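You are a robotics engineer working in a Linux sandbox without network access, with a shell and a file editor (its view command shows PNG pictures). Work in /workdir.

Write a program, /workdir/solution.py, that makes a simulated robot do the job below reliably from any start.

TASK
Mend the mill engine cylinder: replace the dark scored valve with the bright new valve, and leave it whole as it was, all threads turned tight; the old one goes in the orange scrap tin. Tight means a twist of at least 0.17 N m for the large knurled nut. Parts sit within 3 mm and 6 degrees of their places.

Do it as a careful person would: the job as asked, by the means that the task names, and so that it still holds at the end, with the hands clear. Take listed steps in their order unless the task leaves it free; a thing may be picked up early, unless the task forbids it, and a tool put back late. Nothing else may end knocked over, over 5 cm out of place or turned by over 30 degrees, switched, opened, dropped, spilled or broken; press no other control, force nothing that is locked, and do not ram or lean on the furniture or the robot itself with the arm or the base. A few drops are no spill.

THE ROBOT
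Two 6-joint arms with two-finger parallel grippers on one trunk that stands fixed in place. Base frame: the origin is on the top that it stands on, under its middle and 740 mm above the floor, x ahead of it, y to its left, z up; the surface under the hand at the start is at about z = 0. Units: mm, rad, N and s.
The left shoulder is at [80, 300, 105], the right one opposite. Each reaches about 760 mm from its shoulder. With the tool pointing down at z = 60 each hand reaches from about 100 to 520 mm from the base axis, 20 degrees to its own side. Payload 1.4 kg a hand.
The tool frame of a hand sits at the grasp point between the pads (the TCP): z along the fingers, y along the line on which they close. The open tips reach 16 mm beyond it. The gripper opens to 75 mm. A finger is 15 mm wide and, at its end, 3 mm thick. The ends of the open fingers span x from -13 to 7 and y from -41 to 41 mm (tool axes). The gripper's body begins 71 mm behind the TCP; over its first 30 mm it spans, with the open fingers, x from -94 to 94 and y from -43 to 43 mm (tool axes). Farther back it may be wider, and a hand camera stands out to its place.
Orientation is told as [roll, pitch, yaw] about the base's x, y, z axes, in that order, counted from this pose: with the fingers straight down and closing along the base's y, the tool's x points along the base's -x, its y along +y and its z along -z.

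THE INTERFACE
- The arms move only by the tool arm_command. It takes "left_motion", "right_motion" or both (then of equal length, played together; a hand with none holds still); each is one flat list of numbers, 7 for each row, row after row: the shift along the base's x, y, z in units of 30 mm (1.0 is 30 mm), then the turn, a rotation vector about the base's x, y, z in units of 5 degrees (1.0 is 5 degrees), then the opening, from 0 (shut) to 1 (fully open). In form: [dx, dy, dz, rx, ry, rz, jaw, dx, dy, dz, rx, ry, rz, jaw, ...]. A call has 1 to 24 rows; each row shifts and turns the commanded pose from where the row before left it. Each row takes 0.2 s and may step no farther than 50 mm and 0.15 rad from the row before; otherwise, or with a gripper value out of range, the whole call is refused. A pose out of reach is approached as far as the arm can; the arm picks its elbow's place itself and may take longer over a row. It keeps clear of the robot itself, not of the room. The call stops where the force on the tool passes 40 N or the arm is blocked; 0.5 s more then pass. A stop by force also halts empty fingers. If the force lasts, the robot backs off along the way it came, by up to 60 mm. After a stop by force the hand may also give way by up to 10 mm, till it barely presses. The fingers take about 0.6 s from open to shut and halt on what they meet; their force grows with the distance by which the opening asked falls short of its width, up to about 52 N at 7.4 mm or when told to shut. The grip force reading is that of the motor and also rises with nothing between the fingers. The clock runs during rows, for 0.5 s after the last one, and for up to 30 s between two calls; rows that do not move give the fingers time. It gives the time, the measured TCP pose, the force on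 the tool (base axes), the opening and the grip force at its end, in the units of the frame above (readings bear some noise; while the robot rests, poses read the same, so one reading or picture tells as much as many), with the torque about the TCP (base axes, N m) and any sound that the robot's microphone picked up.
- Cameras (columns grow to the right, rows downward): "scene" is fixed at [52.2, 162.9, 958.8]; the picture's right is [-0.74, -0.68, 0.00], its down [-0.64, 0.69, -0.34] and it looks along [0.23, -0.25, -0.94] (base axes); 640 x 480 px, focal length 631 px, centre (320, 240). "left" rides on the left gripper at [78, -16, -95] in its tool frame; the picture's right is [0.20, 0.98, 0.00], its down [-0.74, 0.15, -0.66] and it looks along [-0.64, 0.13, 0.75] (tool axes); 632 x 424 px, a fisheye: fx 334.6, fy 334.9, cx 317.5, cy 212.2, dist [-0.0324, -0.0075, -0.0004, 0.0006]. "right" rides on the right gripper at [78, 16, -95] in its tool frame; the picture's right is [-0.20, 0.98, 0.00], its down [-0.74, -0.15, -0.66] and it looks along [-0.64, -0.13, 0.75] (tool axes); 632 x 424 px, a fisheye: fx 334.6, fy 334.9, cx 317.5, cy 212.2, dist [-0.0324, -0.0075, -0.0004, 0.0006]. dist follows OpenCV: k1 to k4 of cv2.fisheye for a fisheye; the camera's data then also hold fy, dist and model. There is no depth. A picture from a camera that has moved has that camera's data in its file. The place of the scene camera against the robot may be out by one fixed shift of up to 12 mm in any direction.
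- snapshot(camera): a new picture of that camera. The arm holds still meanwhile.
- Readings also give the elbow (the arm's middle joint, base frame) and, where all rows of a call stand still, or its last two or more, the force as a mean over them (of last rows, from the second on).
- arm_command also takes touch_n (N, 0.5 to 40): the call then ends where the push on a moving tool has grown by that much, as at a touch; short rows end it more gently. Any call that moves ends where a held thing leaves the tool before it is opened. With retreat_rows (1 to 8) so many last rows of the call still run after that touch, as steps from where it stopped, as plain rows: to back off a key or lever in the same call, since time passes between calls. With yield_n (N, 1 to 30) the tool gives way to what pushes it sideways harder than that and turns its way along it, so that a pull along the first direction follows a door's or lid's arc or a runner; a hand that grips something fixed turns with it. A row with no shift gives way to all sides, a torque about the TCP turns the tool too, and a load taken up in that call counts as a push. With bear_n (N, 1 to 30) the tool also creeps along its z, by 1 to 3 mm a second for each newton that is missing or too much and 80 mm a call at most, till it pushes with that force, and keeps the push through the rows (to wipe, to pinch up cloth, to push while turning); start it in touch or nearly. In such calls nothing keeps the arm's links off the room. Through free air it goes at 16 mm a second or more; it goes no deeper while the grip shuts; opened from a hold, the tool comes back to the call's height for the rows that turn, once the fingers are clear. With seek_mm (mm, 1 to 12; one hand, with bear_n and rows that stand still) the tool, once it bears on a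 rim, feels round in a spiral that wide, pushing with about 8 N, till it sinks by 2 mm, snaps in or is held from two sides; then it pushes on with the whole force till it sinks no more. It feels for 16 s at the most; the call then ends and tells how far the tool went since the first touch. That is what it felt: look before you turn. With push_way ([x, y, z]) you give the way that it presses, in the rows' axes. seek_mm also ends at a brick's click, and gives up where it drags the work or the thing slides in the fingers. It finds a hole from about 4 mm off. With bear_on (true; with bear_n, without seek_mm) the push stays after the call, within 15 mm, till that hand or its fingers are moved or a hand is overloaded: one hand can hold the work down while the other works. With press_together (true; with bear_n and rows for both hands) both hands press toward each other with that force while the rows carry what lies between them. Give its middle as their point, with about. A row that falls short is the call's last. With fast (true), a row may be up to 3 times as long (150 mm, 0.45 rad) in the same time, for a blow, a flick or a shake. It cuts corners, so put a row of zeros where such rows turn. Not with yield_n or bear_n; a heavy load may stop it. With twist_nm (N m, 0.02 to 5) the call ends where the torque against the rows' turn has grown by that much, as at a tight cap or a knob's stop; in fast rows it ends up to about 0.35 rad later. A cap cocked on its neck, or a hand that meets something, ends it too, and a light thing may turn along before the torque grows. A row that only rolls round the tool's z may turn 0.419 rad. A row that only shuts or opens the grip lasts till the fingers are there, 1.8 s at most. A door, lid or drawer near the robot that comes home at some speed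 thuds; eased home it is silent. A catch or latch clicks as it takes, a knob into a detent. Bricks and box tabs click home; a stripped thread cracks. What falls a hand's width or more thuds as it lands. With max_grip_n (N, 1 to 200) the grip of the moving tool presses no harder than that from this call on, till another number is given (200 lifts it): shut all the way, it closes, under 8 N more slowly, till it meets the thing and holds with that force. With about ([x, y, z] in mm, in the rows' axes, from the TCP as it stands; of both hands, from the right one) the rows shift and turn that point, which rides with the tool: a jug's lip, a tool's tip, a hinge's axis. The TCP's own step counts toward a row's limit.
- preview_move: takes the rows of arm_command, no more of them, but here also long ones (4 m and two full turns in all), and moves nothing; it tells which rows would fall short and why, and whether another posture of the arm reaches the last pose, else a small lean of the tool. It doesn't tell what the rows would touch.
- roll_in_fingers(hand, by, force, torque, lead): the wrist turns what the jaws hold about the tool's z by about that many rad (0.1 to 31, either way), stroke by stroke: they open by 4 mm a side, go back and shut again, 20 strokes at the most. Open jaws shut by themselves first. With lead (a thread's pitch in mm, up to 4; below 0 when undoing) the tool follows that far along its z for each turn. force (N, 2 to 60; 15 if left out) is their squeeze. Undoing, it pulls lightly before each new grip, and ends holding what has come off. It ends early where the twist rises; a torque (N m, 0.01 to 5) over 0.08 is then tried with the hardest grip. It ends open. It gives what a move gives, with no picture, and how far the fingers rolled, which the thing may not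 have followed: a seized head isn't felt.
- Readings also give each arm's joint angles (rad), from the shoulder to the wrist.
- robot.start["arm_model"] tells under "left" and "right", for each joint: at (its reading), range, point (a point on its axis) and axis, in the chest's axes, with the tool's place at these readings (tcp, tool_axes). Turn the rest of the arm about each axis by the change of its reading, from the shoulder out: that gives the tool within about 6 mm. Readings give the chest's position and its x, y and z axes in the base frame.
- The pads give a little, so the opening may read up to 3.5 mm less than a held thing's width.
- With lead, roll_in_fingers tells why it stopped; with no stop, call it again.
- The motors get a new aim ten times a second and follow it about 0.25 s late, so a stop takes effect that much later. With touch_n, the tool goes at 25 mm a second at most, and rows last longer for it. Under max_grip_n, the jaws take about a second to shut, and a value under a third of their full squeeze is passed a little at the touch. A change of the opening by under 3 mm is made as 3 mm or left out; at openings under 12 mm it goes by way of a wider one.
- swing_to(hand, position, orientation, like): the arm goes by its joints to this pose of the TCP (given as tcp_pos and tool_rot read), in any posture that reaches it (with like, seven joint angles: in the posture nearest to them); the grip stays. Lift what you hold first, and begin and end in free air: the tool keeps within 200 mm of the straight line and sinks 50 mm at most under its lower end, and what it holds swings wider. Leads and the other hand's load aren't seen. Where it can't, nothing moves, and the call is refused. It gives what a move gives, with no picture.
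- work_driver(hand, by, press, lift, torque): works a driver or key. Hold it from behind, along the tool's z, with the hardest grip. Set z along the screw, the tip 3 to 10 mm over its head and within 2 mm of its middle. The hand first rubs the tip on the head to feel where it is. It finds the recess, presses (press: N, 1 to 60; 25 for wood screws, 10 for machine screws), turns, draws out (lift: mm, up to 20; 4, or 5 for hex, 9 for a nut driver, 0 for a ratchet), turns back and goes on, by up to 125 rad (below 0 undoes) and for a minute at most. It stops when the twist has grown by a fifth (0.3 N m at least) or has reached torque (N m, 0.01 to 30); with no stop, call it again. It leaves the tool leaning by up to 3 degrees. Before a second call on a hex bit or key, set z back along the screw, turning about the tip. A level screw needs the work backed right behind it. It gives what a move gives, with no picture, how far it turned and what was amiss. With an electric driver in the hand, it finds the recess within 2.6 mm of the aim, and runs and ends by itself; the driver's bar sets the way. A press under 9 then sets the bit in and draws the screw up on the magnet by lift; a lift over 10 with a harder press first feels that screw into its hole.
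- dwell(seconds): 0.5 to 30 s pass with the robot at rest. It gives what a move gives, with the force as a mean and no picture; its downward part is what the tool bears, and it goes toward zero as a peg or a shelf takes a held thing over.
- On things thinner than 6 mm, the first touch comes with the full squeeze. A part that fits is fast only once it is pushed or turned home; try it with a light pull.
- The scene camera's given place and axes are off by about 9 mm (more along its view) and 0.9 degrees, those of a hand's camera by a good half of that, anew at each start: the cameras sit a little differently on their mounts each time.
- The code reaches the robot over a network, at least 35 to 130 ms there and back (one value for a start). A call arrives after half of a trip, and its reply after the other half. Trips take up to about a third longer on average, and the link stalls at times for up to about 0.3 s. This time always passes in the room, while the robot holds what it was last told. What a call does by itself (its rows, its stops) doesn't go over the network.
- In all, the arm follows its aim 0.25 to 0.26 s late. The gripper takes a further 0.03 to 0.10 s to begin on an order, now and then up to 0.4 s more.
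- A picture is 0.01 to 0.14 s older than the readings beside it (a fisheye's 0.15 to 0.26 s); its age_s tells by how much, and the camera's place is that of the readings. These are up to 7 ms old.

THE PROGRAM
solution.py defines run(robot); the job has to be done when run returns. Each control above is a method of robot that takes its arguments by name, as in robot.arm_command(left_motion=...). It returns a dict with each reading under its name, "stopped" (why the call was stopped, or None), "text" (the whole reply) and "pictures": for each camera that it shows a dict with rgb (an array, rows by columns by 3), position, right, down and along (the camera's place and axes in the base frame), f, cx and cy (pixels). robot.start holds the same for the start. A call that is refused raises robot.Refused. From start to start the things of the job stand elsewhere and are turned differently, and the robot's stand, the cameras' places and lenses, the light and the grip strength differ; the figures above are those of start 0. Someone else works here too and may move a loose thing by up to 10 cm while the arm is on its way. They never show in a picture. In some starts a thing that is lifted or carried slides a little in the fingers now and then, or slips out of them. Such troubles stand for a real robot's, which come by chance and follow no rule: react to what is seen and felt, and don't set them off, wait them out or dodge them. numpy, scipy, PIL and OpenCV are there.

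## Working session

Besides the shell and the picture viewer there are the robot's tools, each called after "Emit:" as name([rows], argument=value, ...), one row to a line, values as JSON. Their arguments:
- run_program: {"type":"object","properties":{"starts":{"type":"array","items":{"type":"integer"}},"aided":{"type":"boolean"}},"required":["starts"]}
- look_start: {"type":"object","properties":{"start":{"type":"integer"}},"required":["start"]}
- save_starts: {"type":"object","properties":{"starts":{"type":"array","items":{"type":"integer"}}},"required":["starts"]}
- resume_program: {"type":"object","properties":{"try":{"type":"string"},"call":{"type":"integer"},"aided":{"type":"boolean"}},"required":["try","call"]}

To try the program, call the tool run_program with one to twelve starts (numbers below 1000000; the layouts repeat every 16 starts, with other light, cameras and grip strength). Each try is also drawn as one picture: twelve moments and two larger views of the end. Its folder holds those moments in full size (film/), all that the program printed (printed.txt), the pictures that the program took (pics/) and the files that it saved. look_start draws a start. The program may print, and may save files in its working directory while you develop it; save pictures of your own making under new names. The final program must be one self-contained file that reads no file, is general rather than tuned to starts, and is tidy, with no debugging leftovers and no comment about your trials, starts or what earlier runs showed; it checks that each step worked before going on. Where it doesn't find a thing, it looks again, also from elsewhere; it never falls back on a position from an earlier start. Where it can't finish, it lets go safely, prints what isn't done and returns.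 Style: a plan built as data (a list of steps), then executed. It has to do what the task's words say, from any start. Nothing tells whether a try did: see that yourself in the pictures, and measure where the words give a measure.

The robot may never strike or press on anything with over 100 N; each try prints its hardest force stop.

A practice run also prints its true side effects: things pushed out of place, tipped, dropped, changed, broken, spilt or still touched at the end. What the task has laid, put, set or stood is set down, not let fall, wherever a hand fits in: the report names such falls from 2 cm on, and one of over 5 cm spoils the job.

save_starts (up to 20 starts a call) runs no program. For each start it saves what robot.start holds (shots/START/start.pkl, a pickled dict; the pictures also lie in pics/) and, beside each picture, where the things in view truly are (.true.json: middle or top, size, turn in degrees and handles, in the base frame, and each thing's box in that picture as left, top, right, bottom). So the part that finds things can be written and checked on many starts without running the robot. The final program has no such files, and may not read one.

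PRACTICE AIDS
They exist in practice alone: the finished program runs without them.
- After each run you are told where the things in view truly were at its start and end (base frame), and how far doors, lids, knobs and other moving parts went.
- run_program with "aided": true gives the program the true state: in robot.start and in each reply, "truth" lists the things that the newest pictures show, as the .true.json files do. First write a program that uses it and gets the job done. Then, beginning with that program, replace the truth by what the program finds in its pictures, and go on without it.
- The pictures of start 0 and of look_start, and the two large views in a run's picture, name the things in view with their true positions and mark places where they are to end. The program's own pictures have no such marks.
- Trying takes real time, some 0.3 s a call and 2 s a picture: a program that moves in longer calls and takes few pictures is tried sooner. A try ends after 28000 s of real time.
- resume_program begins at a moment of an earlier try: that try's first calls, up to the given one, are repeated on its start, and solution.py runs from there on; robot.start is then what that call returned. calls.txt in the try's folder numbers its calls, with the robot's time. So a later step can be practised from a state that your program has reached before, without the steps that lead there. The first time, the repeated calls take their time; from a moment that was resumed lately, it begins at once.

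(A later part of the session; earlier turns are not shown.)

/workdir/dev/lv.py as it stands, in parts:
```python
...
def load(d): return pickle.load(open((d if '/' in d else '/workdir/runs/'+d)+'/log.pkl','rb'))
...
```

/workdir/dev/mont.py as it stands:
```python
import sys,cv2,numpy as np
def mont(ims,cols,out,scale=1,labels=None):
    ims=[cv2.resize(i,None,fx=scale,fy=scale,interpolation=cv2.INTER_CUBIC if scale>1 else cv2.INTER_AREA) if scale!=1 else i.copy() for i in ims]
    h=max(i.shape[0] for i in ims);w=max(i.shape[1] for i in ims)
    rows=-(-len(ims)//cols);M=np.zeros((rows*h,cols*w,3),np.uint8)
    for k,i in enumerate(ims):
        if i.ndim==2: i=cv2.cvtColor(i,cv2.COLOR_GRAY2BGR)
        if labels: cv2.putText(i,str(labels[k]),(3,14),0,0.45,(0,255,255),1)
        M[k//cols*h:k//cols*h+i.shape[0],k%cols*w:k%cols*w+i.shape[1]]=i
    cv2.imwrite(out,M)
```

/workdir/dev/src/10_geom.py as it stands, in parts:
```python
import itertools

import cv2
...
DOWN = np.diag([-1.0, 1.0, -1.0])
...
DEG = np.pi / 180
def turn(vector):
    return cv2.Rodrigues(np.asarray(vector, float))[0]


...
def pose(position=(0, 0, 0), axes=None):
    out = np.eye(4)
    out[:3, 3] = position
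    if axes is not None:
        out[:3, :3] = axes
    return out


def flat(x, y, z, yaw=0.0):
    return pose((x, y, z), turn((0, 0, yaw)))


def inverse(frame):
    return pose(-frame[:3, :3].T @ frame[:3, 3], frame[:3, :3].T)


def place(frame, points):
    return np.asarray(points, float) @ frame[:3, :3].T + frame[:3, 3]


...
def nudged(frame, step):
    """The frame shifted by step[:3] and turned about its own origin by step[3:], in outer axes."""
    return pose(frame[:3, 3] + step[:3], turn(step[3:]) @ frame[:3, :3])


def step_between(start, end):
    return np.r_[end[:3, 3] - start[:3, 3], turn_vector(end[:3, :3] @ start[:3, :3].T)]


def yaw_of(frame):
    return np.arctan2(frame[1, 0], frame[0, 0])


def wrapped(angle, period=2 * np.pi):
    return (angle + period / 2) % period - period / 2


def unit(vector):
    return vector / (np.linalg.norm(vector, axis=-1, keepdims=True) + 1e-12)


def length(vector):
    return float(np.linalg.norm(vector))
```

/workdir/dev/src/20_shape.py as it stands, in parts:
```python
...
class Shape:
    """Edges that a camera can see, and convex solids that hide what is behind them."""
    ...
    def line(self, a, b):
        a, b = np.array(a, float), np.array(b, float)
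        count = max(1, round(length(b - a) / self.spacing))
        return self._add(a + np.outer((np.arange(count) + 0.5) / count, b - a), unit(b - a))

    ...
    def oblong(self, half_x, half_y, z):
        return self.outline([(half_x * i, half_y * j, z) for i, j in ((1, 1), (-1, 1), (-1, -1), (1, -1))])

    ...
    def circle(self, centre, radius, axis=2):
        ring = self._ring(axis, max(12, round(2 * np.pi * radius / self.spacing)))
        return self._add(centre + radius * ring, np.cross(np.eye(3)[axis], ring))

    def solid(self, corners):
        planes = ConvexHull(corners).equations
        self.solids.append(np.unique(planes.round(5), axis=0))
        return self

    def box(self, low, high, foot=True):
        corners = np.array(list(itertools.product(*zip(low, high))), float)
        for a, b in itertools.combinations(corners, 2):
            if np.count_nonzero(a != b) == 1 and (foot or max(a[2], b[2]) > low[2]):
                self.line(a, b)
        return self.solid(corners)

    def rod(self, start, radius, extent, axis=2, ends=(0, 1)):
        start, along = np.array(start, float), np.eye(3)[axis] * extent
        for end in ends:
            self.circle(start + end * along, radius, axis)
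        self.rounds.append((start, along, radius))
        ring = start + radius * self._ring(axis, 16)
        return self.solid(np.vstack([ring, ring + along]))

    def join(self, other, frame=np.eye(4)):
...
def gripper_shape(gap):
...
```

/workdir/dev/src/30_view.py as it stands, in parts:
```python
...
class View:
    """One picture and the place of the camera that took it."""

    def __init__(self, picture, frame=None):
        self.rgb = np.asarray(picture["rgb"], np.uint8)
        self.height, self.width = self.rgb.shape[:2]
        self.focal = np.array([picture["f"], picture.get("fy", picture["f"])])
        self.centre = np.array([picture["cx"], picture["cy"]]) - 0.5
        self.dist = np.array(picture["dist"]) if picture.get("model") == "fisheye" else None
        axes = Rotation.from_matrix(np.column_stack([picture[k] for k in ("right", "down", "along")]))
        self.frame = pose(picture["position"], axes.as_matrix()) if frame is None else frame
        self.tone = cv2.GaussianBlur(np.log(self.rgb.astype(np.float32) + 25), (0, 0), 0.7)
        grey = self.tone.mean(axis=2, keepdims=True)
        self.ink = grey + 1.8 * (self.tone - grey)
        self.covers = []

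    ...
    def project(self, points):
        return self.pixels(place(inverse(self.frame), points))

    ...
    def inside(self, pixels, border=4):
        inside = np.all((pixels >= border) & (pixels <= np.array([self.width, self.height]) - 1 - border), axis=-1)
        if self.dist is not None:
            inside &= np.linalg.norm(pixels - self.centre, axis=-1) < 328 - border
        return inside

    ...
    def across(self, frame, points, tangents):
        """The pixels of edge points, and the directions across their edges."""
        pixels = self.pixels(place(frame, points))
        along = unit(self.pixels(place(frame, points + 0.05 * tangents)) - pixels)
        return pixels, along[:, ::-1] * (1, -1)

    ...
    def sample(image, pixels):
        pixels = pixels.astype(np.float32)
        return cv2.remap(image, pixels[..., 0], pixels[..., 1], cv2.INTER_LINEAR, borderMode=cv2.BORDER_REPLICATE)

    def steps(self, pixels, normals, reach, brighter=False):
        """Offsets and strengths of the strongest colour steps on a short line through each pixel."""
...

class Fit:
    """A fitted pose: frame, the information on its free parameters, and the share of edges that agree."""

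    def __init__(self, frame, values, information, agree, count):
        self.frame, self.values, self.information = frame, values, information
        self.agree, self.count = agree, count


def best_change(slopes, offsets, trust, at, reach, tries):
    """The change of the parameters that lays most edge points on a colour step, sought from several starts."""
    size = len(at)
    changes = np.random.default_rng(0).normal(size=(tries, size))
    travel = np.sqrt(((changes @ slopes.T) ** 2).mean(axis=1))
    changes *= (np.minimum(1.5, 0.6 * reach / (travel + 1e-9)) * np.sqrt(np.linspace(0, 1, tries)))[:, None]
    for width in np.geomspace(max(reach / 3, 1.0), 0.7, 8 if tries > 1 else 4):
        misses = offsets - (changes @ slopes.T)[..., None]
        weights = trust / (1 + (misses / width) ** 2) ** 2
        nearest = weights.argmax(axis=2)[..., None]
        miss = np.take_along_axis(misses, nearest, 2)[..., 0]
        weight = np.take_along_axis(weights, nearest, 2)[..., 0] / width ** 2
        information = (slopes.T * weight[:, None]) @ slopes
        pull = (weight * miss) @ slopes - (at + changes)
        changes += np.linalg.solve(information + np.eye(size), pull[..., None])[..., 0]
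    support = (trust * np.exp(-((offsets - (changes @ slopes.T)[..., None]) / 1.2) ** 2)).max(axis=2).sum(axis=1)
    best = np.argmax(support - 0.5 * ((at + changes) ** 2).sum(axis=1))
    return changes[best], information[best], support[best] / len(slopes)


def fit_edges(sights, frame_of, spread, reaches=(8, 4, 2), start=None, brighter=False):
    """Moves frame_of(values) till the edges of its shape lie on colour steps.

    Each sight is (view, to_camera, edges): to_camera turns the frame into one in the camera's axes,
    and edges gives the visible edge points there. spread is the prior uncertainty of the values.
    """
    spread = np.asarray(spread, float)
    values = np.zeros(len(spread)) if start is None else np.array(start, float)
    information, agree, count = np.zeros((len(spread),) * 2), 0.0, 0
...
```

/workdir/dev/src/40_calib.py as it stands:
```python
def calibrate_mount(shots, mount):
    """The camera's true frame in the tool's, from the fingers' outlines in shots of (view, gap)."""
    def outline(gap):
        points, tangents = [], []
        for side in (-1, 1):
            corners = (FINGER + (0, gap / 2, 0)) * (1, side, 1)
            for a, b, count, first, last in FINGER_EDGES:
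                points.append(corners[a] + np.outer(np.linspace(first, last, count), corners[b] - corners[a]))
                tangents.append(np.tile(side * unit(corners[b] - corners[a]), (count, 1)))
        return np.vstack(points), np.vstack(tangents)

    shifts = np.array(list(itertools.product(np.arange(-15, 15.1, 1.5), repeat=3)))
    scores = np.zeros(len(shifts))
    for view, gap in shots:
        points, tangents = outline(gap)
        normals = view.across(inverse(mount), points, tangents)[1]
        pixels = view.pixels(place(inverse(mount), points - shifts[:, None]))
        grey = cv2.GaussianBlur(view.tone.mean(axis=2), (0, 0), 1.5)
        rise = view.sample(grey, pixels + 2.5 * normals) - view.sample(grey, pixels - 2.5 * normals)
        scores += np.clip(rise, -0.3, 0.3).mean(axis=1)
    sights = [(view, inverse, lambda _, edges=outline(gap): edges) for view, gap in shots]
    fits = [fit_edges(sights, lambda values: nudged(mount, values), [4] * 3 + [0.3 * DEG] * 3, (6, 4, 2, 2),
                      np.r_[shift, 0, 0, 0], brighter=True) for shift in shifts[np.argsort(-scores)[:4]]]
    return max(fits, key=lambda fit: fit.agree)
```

View /tmp/a.png

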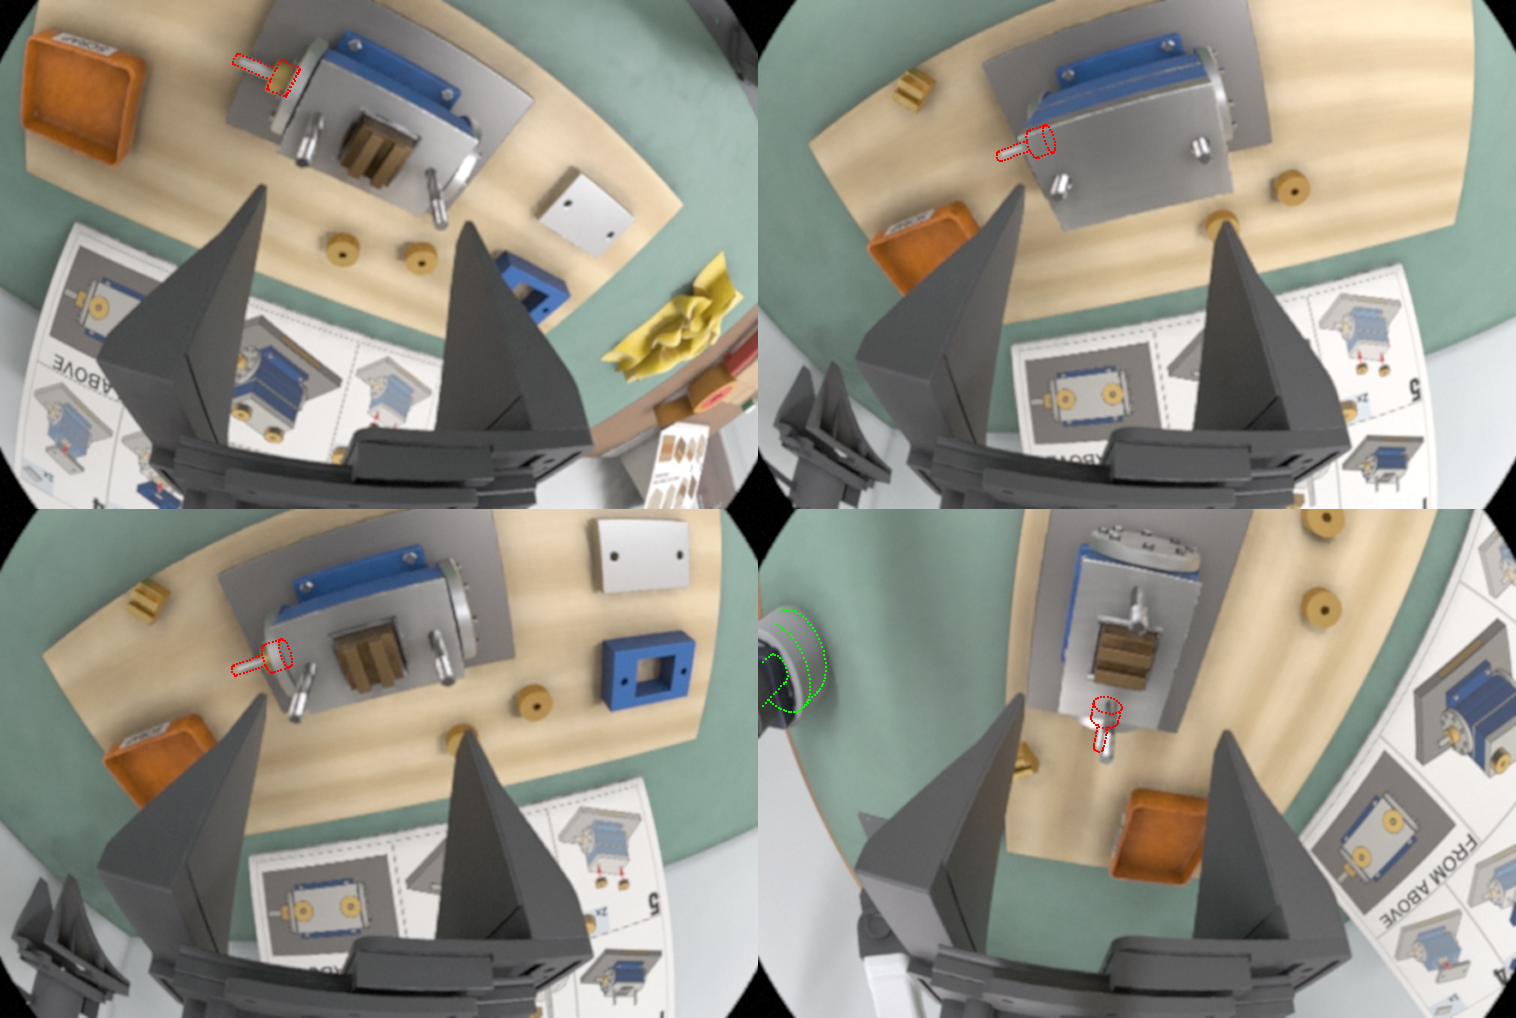

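View /tmp/b.png

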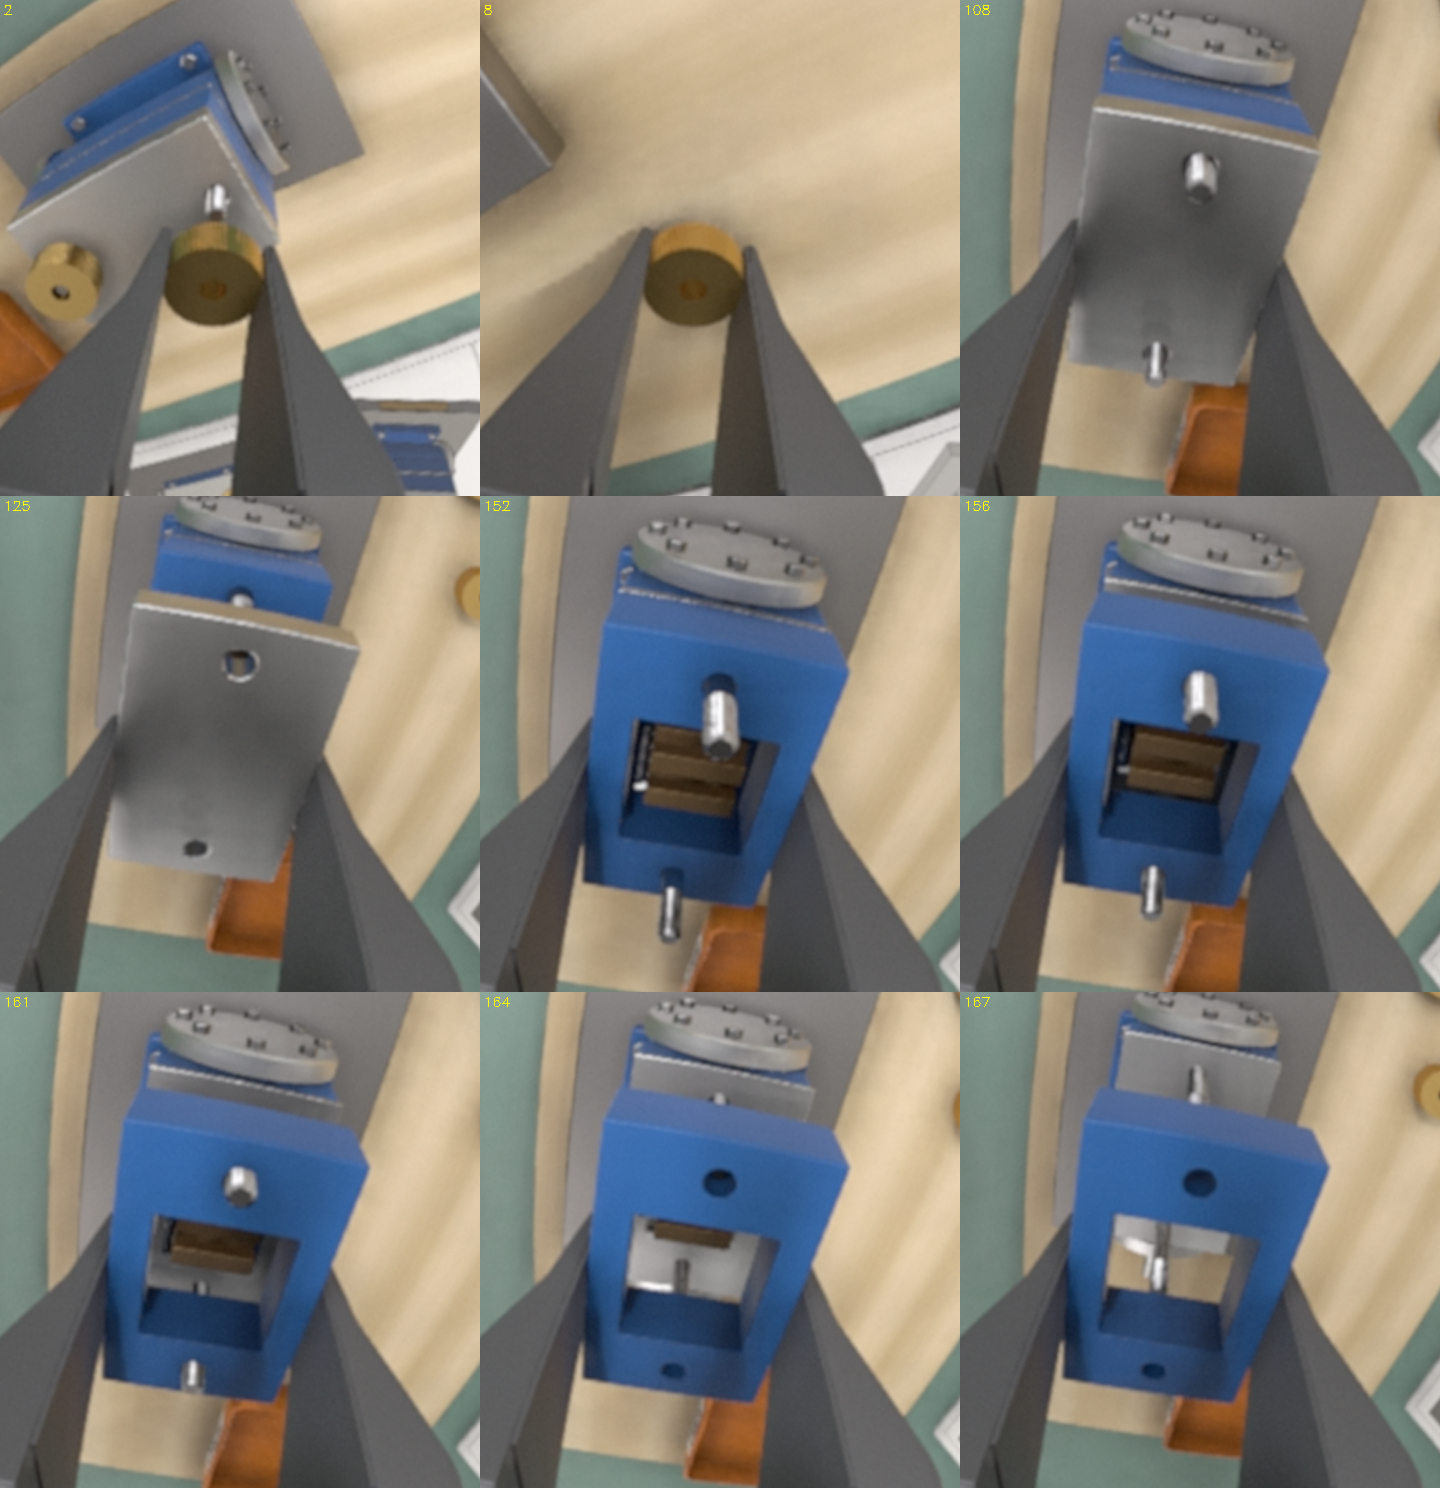

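```bash
cd /workdir/dev; mkdir -p old; cp -r src old/src1; python - <<'EOF'
import re
s=open('src/30_view.py').read()
a=s.index('class Fit:');b=s.index('def best_change')
s=s[:a]+'Fit = collections.namedtuple("Fit", "values information agree count")\n\n\n'+s[b:]
a=s.index('def fit_edges')
s=s[:a]+'''def fit_edges(sights, frames_of, spread, reach=None, start=None, brighter=False):
    """Changes some values till the edges of a shape lie on colour steps.

    Each sight is a view and a function that gives the shape's visible edges. frames_of(values) gives the shape's
    frame as each of these cameras has it, and spread is how uncertain the values are beforehand.
    """
    spread = np.asarray(spread, float)
    values = np.zeros(len(spread)) if start is None else np.array(start, float)
    while True:
        probes = [frames_of(values + 1e-3 * step) for step in np.diag(spread)]
        lines, slopes = [], []
        for k, ((view, edges), frame) in enumerate(zip(sights, frames_of(values))):
            points, tangents = edges(frame)
            if len(points) >= 4:
                pixels, normals = view.across(frame, points, tangents)
                moved = view.pixels(np.array([place(probe[k], points) for probe in probes]))
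                slopes.append(((moved - pixels) * normals).sum(axis=2).T / 1e-3)
                lines.append((view, pixels, normals))
        if not lines:
            return Fit(values, np.zeros((len(spread),) * 2), 0.0, 0)
        slopes = np.vstack(slopes)
        reach = reach or int(np.clip(2.5 * np.sqrt((slopes ** 2).sum(axis=1).mean()), 5, 36))
        offsets, strengths = np.concatenate([view.steps(*line, reach, brighter) for view, *line in lines], axis=1)
        trust = np.clip((strengths - 0.03) / 0.17, 0, 1)
        change, information, agree = best_change(slopes, offsets, trust, values / spread, reach,
                                                 1 if reach < 4 else 4 * reach)
        values = values + change * spread
        if reach <= 2:
            return Fit(values, information / np.outer(spread, spread), float(agree), len(trust))
        reach = max(2, round(reach / 2.3))
'''
s=s.replace('''        grey = self.tone.mean(axis=2, keepdims=True)
        self.ink = grey + 1.8 * (self.tone - grey)
''','''        self.grey = self.tone.mean(axis=2)
        self.red, self.yellow = self.tone[..., 0] - self.tone[..., 1], self.tone[..., 1] - self.tone[..., 2]
        self.ink = 1.8 * self.tone - 0.8 * self.grey[..., None]
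''')
s=s.replace("def __init__(self, picture, frame=None):","def __init__(self, picture):").replace('''self.frame = pose(picture["position"], axes.as_matrix()) if frame is None else frame''','''self.frame = pose(picture["position"], axes.as_matrix())''')
open('src/30_view.py','w').write(s)
s=open('src/40_calib.py').read()
a=s.index('    sights = [')
s=s[:a]+'''    sights = [(view, lambda _, edges=outline(gap): edges) for view, gap in shots]
    fits = [fit_edges(sights, lambda values: [inverse(nudged(mount, values))] * len(shots), [4] * 3 + [0.3 * DEG] * 3,
                      8, np.r_[shift, 0, 0, 0], brighter=True) for shift in shifts[np.argsort(-scores)[:4]]]
    best = max(fits, key=lambda fit: fit.agree)
    return nudged(mount, best.values), best.agree
'''
s=s.replace("view.tone.mean(axis=2)","view.grey")
open('src/40_calib.py','w').write(s)
s=open('src/10_geom.py').read()
s=s.replace("import itertools\n","import collections\nimport functools\nimport itertools\n")
open('src/10_geom.py','w').write(s)
EOF
cat > src/50_arm.py <<'EOF'


# ---------------------------------------------------------------- arms


class Trouble(Exception):
    """A step did not work out."""


def hand_pose(position, yaw, pitch=0.0):
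    """The fingers down at position and turned by yaw; pitch lifts the camera's side."""
    return pose(position, turn((0, 0, yaw)) @ turn((0, pitch, 0)) @ DOWN)


class Arm:
    """One arm. Its poses are in the cylinder's frame: the motors' readings, corrected by what pictures have shown."""

    JOINTS = [0, 1, 3, 4, 5, 6]
    FRICTION = np.array([5, 10, 7, 7, 6, 8]) * 1e-3

    def __init__(self, robot, side):
        self.robot, self.side = robot, side
        model, chest = robot.start["arm_model"][side], np.array(robot.start["chest position"]).round()
        self.home = np.array(model["at"])[self.JOINTS]
        self.limits = np.array(model["range"])[self.JOINTS]
        self.pivots = np.array(model["point"])[self.JOINTS] + chest
        self.axes = unit(np.array(model["axis"])[self.JOINTS])
        self.home_pose = pose(model["tcp"] + chest, Rotation.from_matrix(np.transpose(model["tool_axes"])).as_matrix())
        self.root, self.offsets, self.sag, self.jaw = np.eye(4), np.zeros(6), np.zeros(6), 1.0
        self.held, self.grip, self.calibrated = None, None, False
        self.take(robot.start, lost_aim=True)
        self.mount = inverse(self.forward(self.joints)) @ View(robot.start["pictures"][side]).frame

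    def forward(self, joints, with_jacobian=False):
        """The tool's pose in the robot's own frame."""
        frame, pivots, axes = np.eye(4), [], []
        for pivot, axis, angle in zip(self.pivots, self.axes, joints - self.home):
            pivots.append(place(frame, pivot))
            axes.append(frame[:3, :3] @ axis)
            link = turn(axis * angle)
            frame = frame @ pose(pivot - link @ pivot, link)
        frame = frame @ self.home_pose
        if not with_jacobian:
            return frame
        return frame, np.vstack([np.cross(axes, frame[:3, 3] - np.array(pivots)).T, np.transpose(axes)])

    def backward(self, goal, seed=None):
        """The joint angles for a pose in the robot's own frame, or None."""
        if seed is None:
            seed = self.home.copy()
            bearing = np.arctan2(*(goal[:2, 3] - self.pivots[0, :2])[::-1])
            seed[0] = bearing * np.sign(self.axes[0, 2])
            seed[5] = wrapped(np.arctan2(-goal[0, 1], goal[1, 1]) - bearing) * np.sign(self.axes[5, 2])
        joints, scale = np.array(seed, float), np.array([1, 1, 1, 200, 200, 200])
        for _ in range(20):
            frame, jacobian = self.forward(joints, True)
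            miss, jacobian = step_between(frame, goal) * scale, jacobian * scale[:, None]
            if length(miss) < 0.005:
                return joints
            change = np.linalg.solve(jacobian.T @ jacobian + 4 * np.eye(6), jacobian.T @ miss)
            joints += change * min(1, 0.4 / np.abs(change).max())
        return None

    def tool_at(self, joints):
        return self.root @ self.forward(joints + self.offsets)

    @property
    def tool(self):
        return self.tool_at(self.joints)

    @property
    def base(self):
        return place(self.root, self.pivots[0] * (1, 1, 0))

    def bearing(self, position):
        return np.arctan2(position[1] - self.base[1], position[0] - self.base[0])

    def solve(self, goal, slack=0.02, seed=None):
        """The joint readings at a pose, or None where a joint would come within slack of its end."""
        joints = self.backward(inverse(self.root) @ goal, seed)
        if joints is None:
            return None
        joints = joints - self.offsets
        return joints if np.minimum(joints - self.limits[:, 0], self.limits[:, 1] - joints).min() > slack else None

    def leaning(self, goal):
        """The pose itself or, where that is too high or too far, with the fingers leaning outward."""
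        bearing = self.bearing(goal[:3, 3])
        for lean in np.arange(0, 41, 5) * DEG:
            leant = nudged(goal, np.array([0, 0, 0, np.sin(bearing), -np.cos(bearing), 0]) * lean)
            if self.solve(leant, 0.04) is not None:
                return leant
        return None

    def joints_for(self, goal, seed=None):
        joints = self.solve(goal, -0.08, seed)
        if joints is None:
            raise Trouble(f"the {self.side} hand cannot reach its goal")
        return joints

    def take(self, reply, lost_aim=False):
        """Takes in the readings of a reply."""
        def reading(name):
            return np.array(reply[f"{self.side}_{name}"], float)
        read = pose(reading("tcp_pos"), Rotation.from_euler("xyz", reading("tool_rot")).as_matrix() @ DOWN)
        rounded = reading("joint angles")[self.JOINTS]
        joints = self.backward(read, rounded)
        self.joints = rounded if joints is None else joints
        self.gap, self.grip_force = float(reading("finger_gap")), float(reading("gripper_force"))
        self.force, self.torque = reading("ft_force"), reading("torque")
        if lost_aim:
            self.aim = self.joints + self.sag

    def play(self, path, **options):
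        """Sends the aim along a list of joint angles. Tells whether the call ran to its end."""
        largest = np.array([45, 0.14]) * (3 if options.get("fast") else 1)
        aims, rows = [self.aim], []
        for joints in path:
            start, joints = aims[-1], np.clip(joints, self.limits[:, 0] + 0.004, self.limits[:, 1] - 0.004)
            size = np.linalg.norm(step_between(self.forward(start), self.forward(joints)).reshape(2, 3), axis=1)
            count = int((size / largest).max()) + 1
            for k in range(1, count + 1):
                aims.append(start + (joints - start) * k / count)
                step = step_between(self.forward(aims[-2]), self.forward(aims[-1]))
                rows.append([*(step[:3] / 30), *(step[3:] / (5 * DEG)), self.jaw])
        for first in range(0, len(rows), 24):
            motion = np.ravel(rows[first:first + 24]).tolist()
            reply = self.robot.arm_command(**{f"{self.side}_motion": motion}, **options)
            self.aim = aims[min(first + 24, len(rows))]
            cut_short = bool(reply["stopped"]) or "out of reach" in reply["text"]
            self.take(reply, lost_aim=cut_short or "bear_n" in options)
            if self.held and self.gap < self.held.least_gap:
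                part, self.held = self.held, None
                part.frame, part.fitted = self.tool @ self.grip, False
                raise Trouble(f"the {part.name} slipped out of the fingers")
            if cut_short:
                return False
        return True

    def follow(self, path, **options):
        """Moves along a list of joint angles, leading each joint by its friction."""
        aims, before, lead = [], self.joints, self.aim - self.joints - self.sag
        for joints in path:
            change = joints - before
            lead = np.where(np.abs(change) > 1.5e-3, self.FRICTION * np.sign(change), lead)
            lead = np.clip(lead, -self.FRICTION, self.FRICTION)
            aims.append(joints + lead + self.sag)
            before = joints
        return self.play(aims, **options)

    def slide(self, goal, pace=12.0, **options):
        """A straight move, at pace mm a row."""
        start, path = self.tool, [self.joints]
        step = step_between(start, goal)
        count = int(max(1, np.ceil(length(step[:3]) / pace), np.ceil(length(step[3:]) / 0.1)))
        for k in range(1, count + 1):
            path.append(self.joints_for(nudged(start, step * k / count), path[-1]))
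        return self.follow(path[1:], **options)

    def settle(self, goal, within=0.7, tries=6):
        """Works the joints up to a pose close by, against their friction and the load."""
        wanted = self.joints_for(goal, self.joints)
        for _ in range(tries):
            miss = step_between(self.tool, goal)
            if length(miss[:3]) < within and length(miss[3:]) < within * DEG:
                break
            error = wanted - self.joints
            way = np.sign(error)
            aim = way * np.maximum(way * (self.aim + 0.8 * error), way * (wanted + self.sag) + 0.6 * self.FRICTION)
            aim = np.where(np.abs(error) > 1e-3, aim, self.aim)
            self.play([self.aim + np.clip(aim - self.aim, -0.03, 0.03)])
            lag = self.aim - self.joints
            self.sag = np.clip(self.sag, lag - 1.4 * self.FRICTION, lag + 1.4 * self.FRICTION)
        return length(step_between(self.tool, goal)[:3])

    def set_jaw(self, gap, **options):
        self.jaw = float(np.clip(gap / 75, 0, 1))
        self.play([self.aim], **options)

    def snap(self):
        """A picture of the hand's camera, taken at rest."""
        view = View(self.robot.snapshot(camera=self.side)["pictures"][self.side])
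        view.frame = self.tool @ self.mount
        view.covers = [(gripper_shape(self.gap), inverse(self.mount), 1.5)]
        return view
EOF
cat > src/60_things.py <<'EOF'


# ---------------------------------------------------------------- the things of the job
# Places are told in the cylinder's frame: its origin is on the table under the valve, x points to the piston rod.

BOARD_TOP, PORT_FACE, STUD_TOP, STUD_X = 12.0, 82.0, 123.0, 29.0
BOARD = ((-270, -70, 0), (270, 180, BOARD_TOP))
BASE_PLATE = ((-78, -52, BOARD_TOP), (78, 52, 24))


def is_mat(view):
    return (view.red < -0.07) & (view.yellow > 0.01)


def is_wood(view):
    return (np.abs(view.red - 0.15) < 0.09) & (np.abs(view.yellow - 0.25) < 0.11)


def is_blue(view):
    return view.red + view.yellow < -0.33


def is_brass(view):
    return (view.yellow > 0.37) & (view.red < 0.22 + 0.25 * view.yellow)


def is_bronze(view):
    return (view.yellow > 0.12) & (np.abs(view.red - 0.25) < 0.15) & (view.grey < 4.75)


def is_steel(view):
    return np.hypot(view.red - 0.01, view.yellow - 0.01) < 0.1


def is_orange(view):
    return (view.red > 0.42) & (view.yellow > 0.22)


def cylinder_shape():
    shape = Shape().box(*BASE_PLATE).join(Shape(8).box(*BOARD)).oblong(39, 25, PORT_FACE)
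    shape.solid(list(itertools.product((-39, 39), (-25, 25), (24, PORT_FACE))))
    covers = Shape().rod((-46.8, 0, 56.3), 25.5, 93.6, 0).rod((46.8, 0, 56.3), 8, 10, 0).rod((56.8, 0, 56.3), 3, 22, 0)
    shape.solids += covers.solids
    for x in (-STUD_X, STUD_X):
        shape.rod((x, 0, PORT_FACE), 2.7, STUD_TOP - PORT_FACE, ends=())
    return shape


def slab_shape(half_height, window=None):
    shape = Shape().box((-39, -25, -half_height), (39, 25, half_height))
    for z in (-half_height, half_height):
        for x in (-STUD_X, STUD_X):
            shape.join(Shape(2).circle(np.array((x, 0, z)), 3.6))
        if window:
            shape.oblong(*window, z)
    return shape


def nut_shape():
    shape = Shape(2).rod((0, 0, -6.5), 12.3, 13)
    return shape.circle(np.array((0, 0, 6.5)), 3.1).circle(np.array((0, 0, -6.5)), 3.1)


def valve_shape():
    shape = Shape(2)
    half = [(12, -8.5), (12, 3.1), (8, 3.1), (8, 8.5), (2.3, 8.5), (2.3, 3.1)]
    profile = half + [(-x, z) for x, z in half[::-1]]
    for y in (-11, 11):
        shape.outline([(x, y, z) for x, z in profile])
    for x, z in profile:
        shape.line((x, -11, z), (x, 11, z))
    for xs, zs in (((-12, 12), (-8.5, 3.1)), ((2.3, 8), (0, 8.5)), ((-8, -2.3), (0, 8.5))):
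        shape.solid(list(itertools.product(xs, (-11, 11), zs)))
    return shape


def tin_shape():
    shape = Shape(4).solid(list(itertools.product((-55, 55), (-40, 40), (-11, 11))))
    for side in (-1, 1):
        shape.line((-44, 40 * side, 11), (44, 40 * side, 11)).line((55 * side, -29, 11), (55 * side, 29, 11))
        shape.line((-44, 40 * side, -11), (44, 40 * side, -11)).line((55 * side, -29, -11), (55 * side, 29, -11))
    return shape


class Part:
    """A loose thing. Its frame sits at its middle; seat is that frame when the part is in its place."""

    def __init__(self, name, shape, half, colour, seat=None, grip_height=12.5, fitted=True):
        self.name, self.shape, self.half, self.colour = name, shape, np.array(half, float), colour
        self.seat, self.grip_height = None if seat is None else pose(seat), grip_height
        self.fitted = fitted and seat is not None
        self.frame = self.seat if self.fitted else None
        self.least_gap = 2 * min(half) - 5
        self.radius = length(self.half[:2])


def make_parts():
    nuts = [Part(f"{end} nut", nut_shape(), (12.3, 12.3, 6.5), is_brass, (x, 0, 118.5), 12.0)
            for end, x in (("rear", -STUD_X), ("front", STUD_X))]
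    others = [Part("plate", slab_shape(5), (39, 25, 5), is_steel, (0, 0, 107)),
              Part("chest", slab_shape(10, (17.8, 16.2)), (39, 25, 10), is_blue, (0, 0, 92), 9.5),
              Part("old valve", valve_shape(), (12, 11, 8.5), is_bronze, (0, 0, 90.5), 13.0),
              Part("new valve", valve_shape(), (12, 11, 8.5), is_brass, (0, 0, 90.5), 13.0, fitted=False),
              Part("tin", tin_shape(), (55, 40, 11), is_orange)]
    return {part.name: part for part in nuts + others}
EOF
cat > src/70_bench.py <<'EOF'


# ---------------------------------------------------------------- keeping track


def spot_cylinder(view):
    """The likeliest frame of the cylinder, by the colours of the board and the mat round it, and how well it fits."""
    cell = 6.0
    x, y = np.meshgrid(np.arange(-250, 900, cell), np.arange(-750, 750, cell), indexing="ij")

    def from_above(image, z):
        points = np.stack([x, y, np.full_like(x, z)], axis=-1)
        pixels = view.project(points)
        ahead = (points - view.frame[:3, 3]) @ view.frame[:3, 2] > 0
        return view.sample(image.astype(np.float32), pixels) * (view.inside(pixels) & ahead)

    wood, mat = from_above(is_wood(view), BOARD_TOP), from_above(is_mat(view), BOARD_TOP)
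    blue = from_above(is_blue(view) - 0.5 * (is_wood(view) | is_mat(view)), 70)
    around = np.stack(np.meshgrid(*[np.arange(-60, 61) * cell] * 2, [0], indexing="ij"), axis=-1)[:, :, 0]
    best = (-np.inf, None)
    for yaw in np.arange(0, 360, 3) * DEG:
        u, v = np.moveaxis(around @ turn((0, 0, yaw)), -1, 0)[:2]
        beyond = np.maximum(np.abs(u) - 270, np.abs(v - 55) - 125)
        base = (np.abs(u) < 78) & (np.abs(v) < 52)
        board, rim, body = (beyond < 0) & ~base, (beyond > 0) & (beyond < 40), (np.abs(u) < 45) & (np.abs(v) < 35)
        layers = ((wood, 1.0 * board - rim - 2.0 * base), (mat, 1.0 * rim - board - base), (blue, 8.0 * body))
        score = sum(cv2.filter2D(image, -1, weights.astype(np.float32), borderType=cv2.BORDER_CONSTANT)
                    for image, weights in layers) / board.sum()
        at = np.unravel_index(score.argmax(), score.shape)
        if score[at] > best[0]:
            best = (float(score[at]), flat(x[at], y[at], 0, yaw))
    return best[1], best[0]


class Bench:
    """The arms and the things, as far as the pictures have shown them.

    A Kalman filter holds the steady error of each joint's reading and where the cylinder stands.
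    """

    PASSING_ERROR = np.array([3, 2.5, 2.5, 2.5, 2.5, 2.5]) * 1e-3

    def __init__(self, robot):
        self.robot, self.parts = robot, make_parts()
        self.arms = [Arm(robot, "left"), Arm(robot, "right")]
        self.cylinder = cylinder_shape()
        self.state, self.doubt = np.zeros(15), None

    def assume_cylinder(self, frame):
        self.state[12:] = frame[0, 3], frame[1, 3], yaw_of(frame)
        self.doubt = np.diag(np.r_[[0.022] * 12, 18, 18, 2.5 * DEG] ** 2)
        self.spread_state()

    def spread_state(self):
        for k, arm in enumerate(self.arms):
            arm.root = inverse(flat(self.state[12], self.state[13], 0, self.state[14]))
            arm.offsets = self.state[6 * k:6 * k + 6].copy()

    def landmarks(self):
        shape = Shape().join(self.cylinder)
        for part in self.parts.values():
            if part.fitted:
                shape.join(part.shape, part.frame)
        return shape

    def look(self, arm):
        """Takes a picture, and learns from it how a held part sits and where the hand truly is."""
        view = arm.snap()
        if arm.held:
            self.see_held(arm, view)
            view.covers.append((arm.held.shape, inverse(arm.mount) @ arm.grip, 1.5))
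        view.agree = self.see_landmarks(arm, view)
        return view

    def see_held(self, arm, view):
        edges = functools.partial(view.edges, arm.held.shape)
        for spread in (1.0, 3.0):
            fit = fit_edges([(view, edges)], lambda values: [inverse(arm.mount) @ nudged(arm.grip, values)],
                            np.array([2, 0.4, 2, 0.7 * DEG, 3 * DEG, 0.7 * DEG]) * spread)
            if fit.agree > 0.35:
                arm.grip = nudged(arm.grip, fit.values)
                break
        view.held_agree = fit.agree

    def see_landmarks(self, arm, view):
        own = slice(6 * self.arms.index(arm), 6 * self.arms.index(arm) + 6)
        edges = functools.partial(view.edges, self.landmarks())
        for widen in (1.0, 3.0):
            root = np.linalg.cholesky(self.doubt)

            def frames_of(values):
                state = self.state + root @ values[:15]
                tool = arm.forward(arm.joints + state[own] + values[15:])
                return [inverse(tool @ arm.mount) @ flat(state[12], state[13], 0, state[14])]

            spread = np.r_[np.ones(15), self.PASSING_ERROR * widen]
            fit = fit_edges([(view, edges)], frames_of, spread)
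            if fit.agree > 0.35 and fit.count > 40:
                doubt = np.linalg.inv(0.3 * fit.information + np.diag(spread ** -2.0))[:15, :15]
                self.state = self.state + root @ fit.values[:15]
                self.doubt = root @ doubt @ root.T
                self.spread_state()
                arm.offsets += fit.values[15:]
                view.frame = arm.tool @ arm.mount
                return fit.agree
        return 0.0
EOF
cat > dv.py <<'EOF'
import glob,pickle,os,sys,json,time
import numpy as np
np.set_printoptions(precision=2,suppress=True,linewidth=220)
for f in sorted(glob.glob('/workdir/dev/src/*.py')): exec(compile(open(f).read(),f,'exec'),globals())
from mont import mont
def draw(view,items,scale=2,crop=None,gamma=0.75):
    im=(255*(view.rgb[:,:,::-1]/255.)**gamma).astype(np.uint8)
    im=cv2.resize(im,None,fx=scale,fy=scale,interpolation=cv2.INTER_CUBIC)
    cols=[(0,0,255),(0,255,0),(255,0,255),(255,255,0),(0,255,255),(255,0,0)]
    for k,px in enumerate(items):
        for a in px:
            x,y=((a+.5)*scale).astype(int);im[max(y-1,0):max(y+1,0),max(x-1,0):max(x+1,0)]=cols[k%6]
    if crop is not None:
        x0,y0,x1,y1=[int(max(0,c)*scale) for c in crop];im=im[y0:y1,x0:x1]
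    return im
def epx(view,shape,fc,covers=()): return view.pixels(place(fc,view.edges(shape,fc,covers)[0]))
def truth(s,name):
    return [t for t in json.load(open(f'/workdir/shots/{s}/pics/000_scene.true.json'))['things'] if t['name']==name and 'centre' in t]
EOF
cat > c2.py <<'EOF'
from dv import *
S=[int(d) for d in os.listdir('../shots')];S.sort()
for s in S:
    st=pickle.load(open(f'../shots/{s}/start.pkl','rb'));c=truth(s,'blue valve chest')[0]['centre'];o=[]
    for cam in ('scene','left','right'):
        t=time.time();v=View(st['pictures'][cam]);f,sc=spot_cylinder(v)
        o.append('%s %.2f %s %d'%(cam,sc,(f[:2,3]-c[:2]).round(),yaw_of(f)/DEG))
    print(s,' | '.join(o),'%.1fs'%(time.time()-t))
EOF
python c2.py
```

```text
0 scene 1.31 [ 20. -13.] -90 | left 0.30 [14. 11.] -87 | right 0.20 [92. -7.] 90 1.0s
1 scene 1.06 [20.  7.] -90 | left 0.37 [-10.   7.] -90 | right 0.17 [  26. -401.] 69 1.0s
2 scene 1.37 [ 0. 15.] -90 | left 0.46 [-12.   3.] -93 | right 0.21 [ -90. -213.] 0 0.9s
3 scene 1.20 [ 0. 15.] -90 | left 0.48 [-6.  3.] -90 | right 0.23 [ -6. -21.] -87 0.9s
4 scene 1.19 [24. 15.] -90 | left 0.48 [-18.  15.] -93 | right 0.24 [102.  -9.] 90 0.8s
5 scene 0.88 [ 12. -21.] -90 | left 0.46 [-12.   3.] -90 | right 0.21 [ -78. -189.] -3 0.8s
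6 scene 1.22 [ 0. 21.] -90 | left 0.47 [-12.   9.] -93 | right 0.25 [ -72. -207.] 0 0.8s
7 scene 0.92 [-6. -3.] -90 | left 0.51 [ 6. -3.] -87 | right 0.23 [-78. -81.] 177 0.7s
8 scene 1.02 [-6.  3.] -90 | left 0.47 [-24.  15.] -96 | right 0.21 [ -90. -201.] 0 0.7s
9 scene 1.29 [ -6. -45.] -90 | left 0.51 [-6. 21.] -93 | right 0.24 [ -96. -207.] 0 0.8s
10 scene 1.12 [ 12. -41.] -90 | left 0.55 [12. -5.] -87 | right 0.20 [126. -11.] 90 1.1s
11 scene 1.25 [4. 5.] -90 | left 0.17 [-14. 275.] -81 | right 0.17 [  64. -325.] 69 1.3s
12 scene 1.39 [-6. -3.] -90 | left 0.52 [18. -9.] -87 | right 0.21 [102.  -9.] 90 1.3s
13 scene 1.26 [ 6. 15.] -90 | left 0.51 [12. -3.] -87 | right 0.22 [12.  3.] -93 1.2s
14 scene 1.25 [12.  7.] -90 | left 0.48 [-18.   1.] -90 | right 0.21 [-108. -203.] 0 1.2s
15 scene 1.16 [ 8. 11.] -90 | left 0.46 [-10.  11.] -90 | right 0.15 [ -46. -307.] -108 0.8s
16 scene 1.42 [ 8. -7.] -90 | left 0.31 [272.  71.] -5 | right 0.21 [-22. -19.] -87 1.3s
21 scene 1.34 [12.  3.] -90 | left 0.46 [-12.   3.] -90 | right 0.22 [30.  3.] -96 1.5s
23 scene 1.15 [-24.  -9.] -90 | left 0.49 [ 6. -3.] -87 | right 0.23 [18.  9.] -93 1.3s
25 scene 1.24 [-24.   9.] -90 | left 0.48 [-6.  3.] -93 | right 0.24 [102.  -3.] 90 1.3s
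37 scene 1.34 [0. 3.] -90 | left 0.51 [0. 9.] -90 | right 0.22 [ -72. -195.] -3 1.3s
39 scene 1.19 [ 0. 39.] -90 | left 0.53 [6. 3.] -87 | right 0.21 [-90. -81.] 177 1.3s
1005 scene 1.33 [ 0. -9.] -90 | left 0.52 [12.  9.] -90 | right 0.23 [ -84. -195.] -3 1.2s
500007 scene 0.81 [ 6. 21.] -90 | left 0.47 [  0. -15.] -87 | right 0.24 [-78. -87.] 177 1.3s
```

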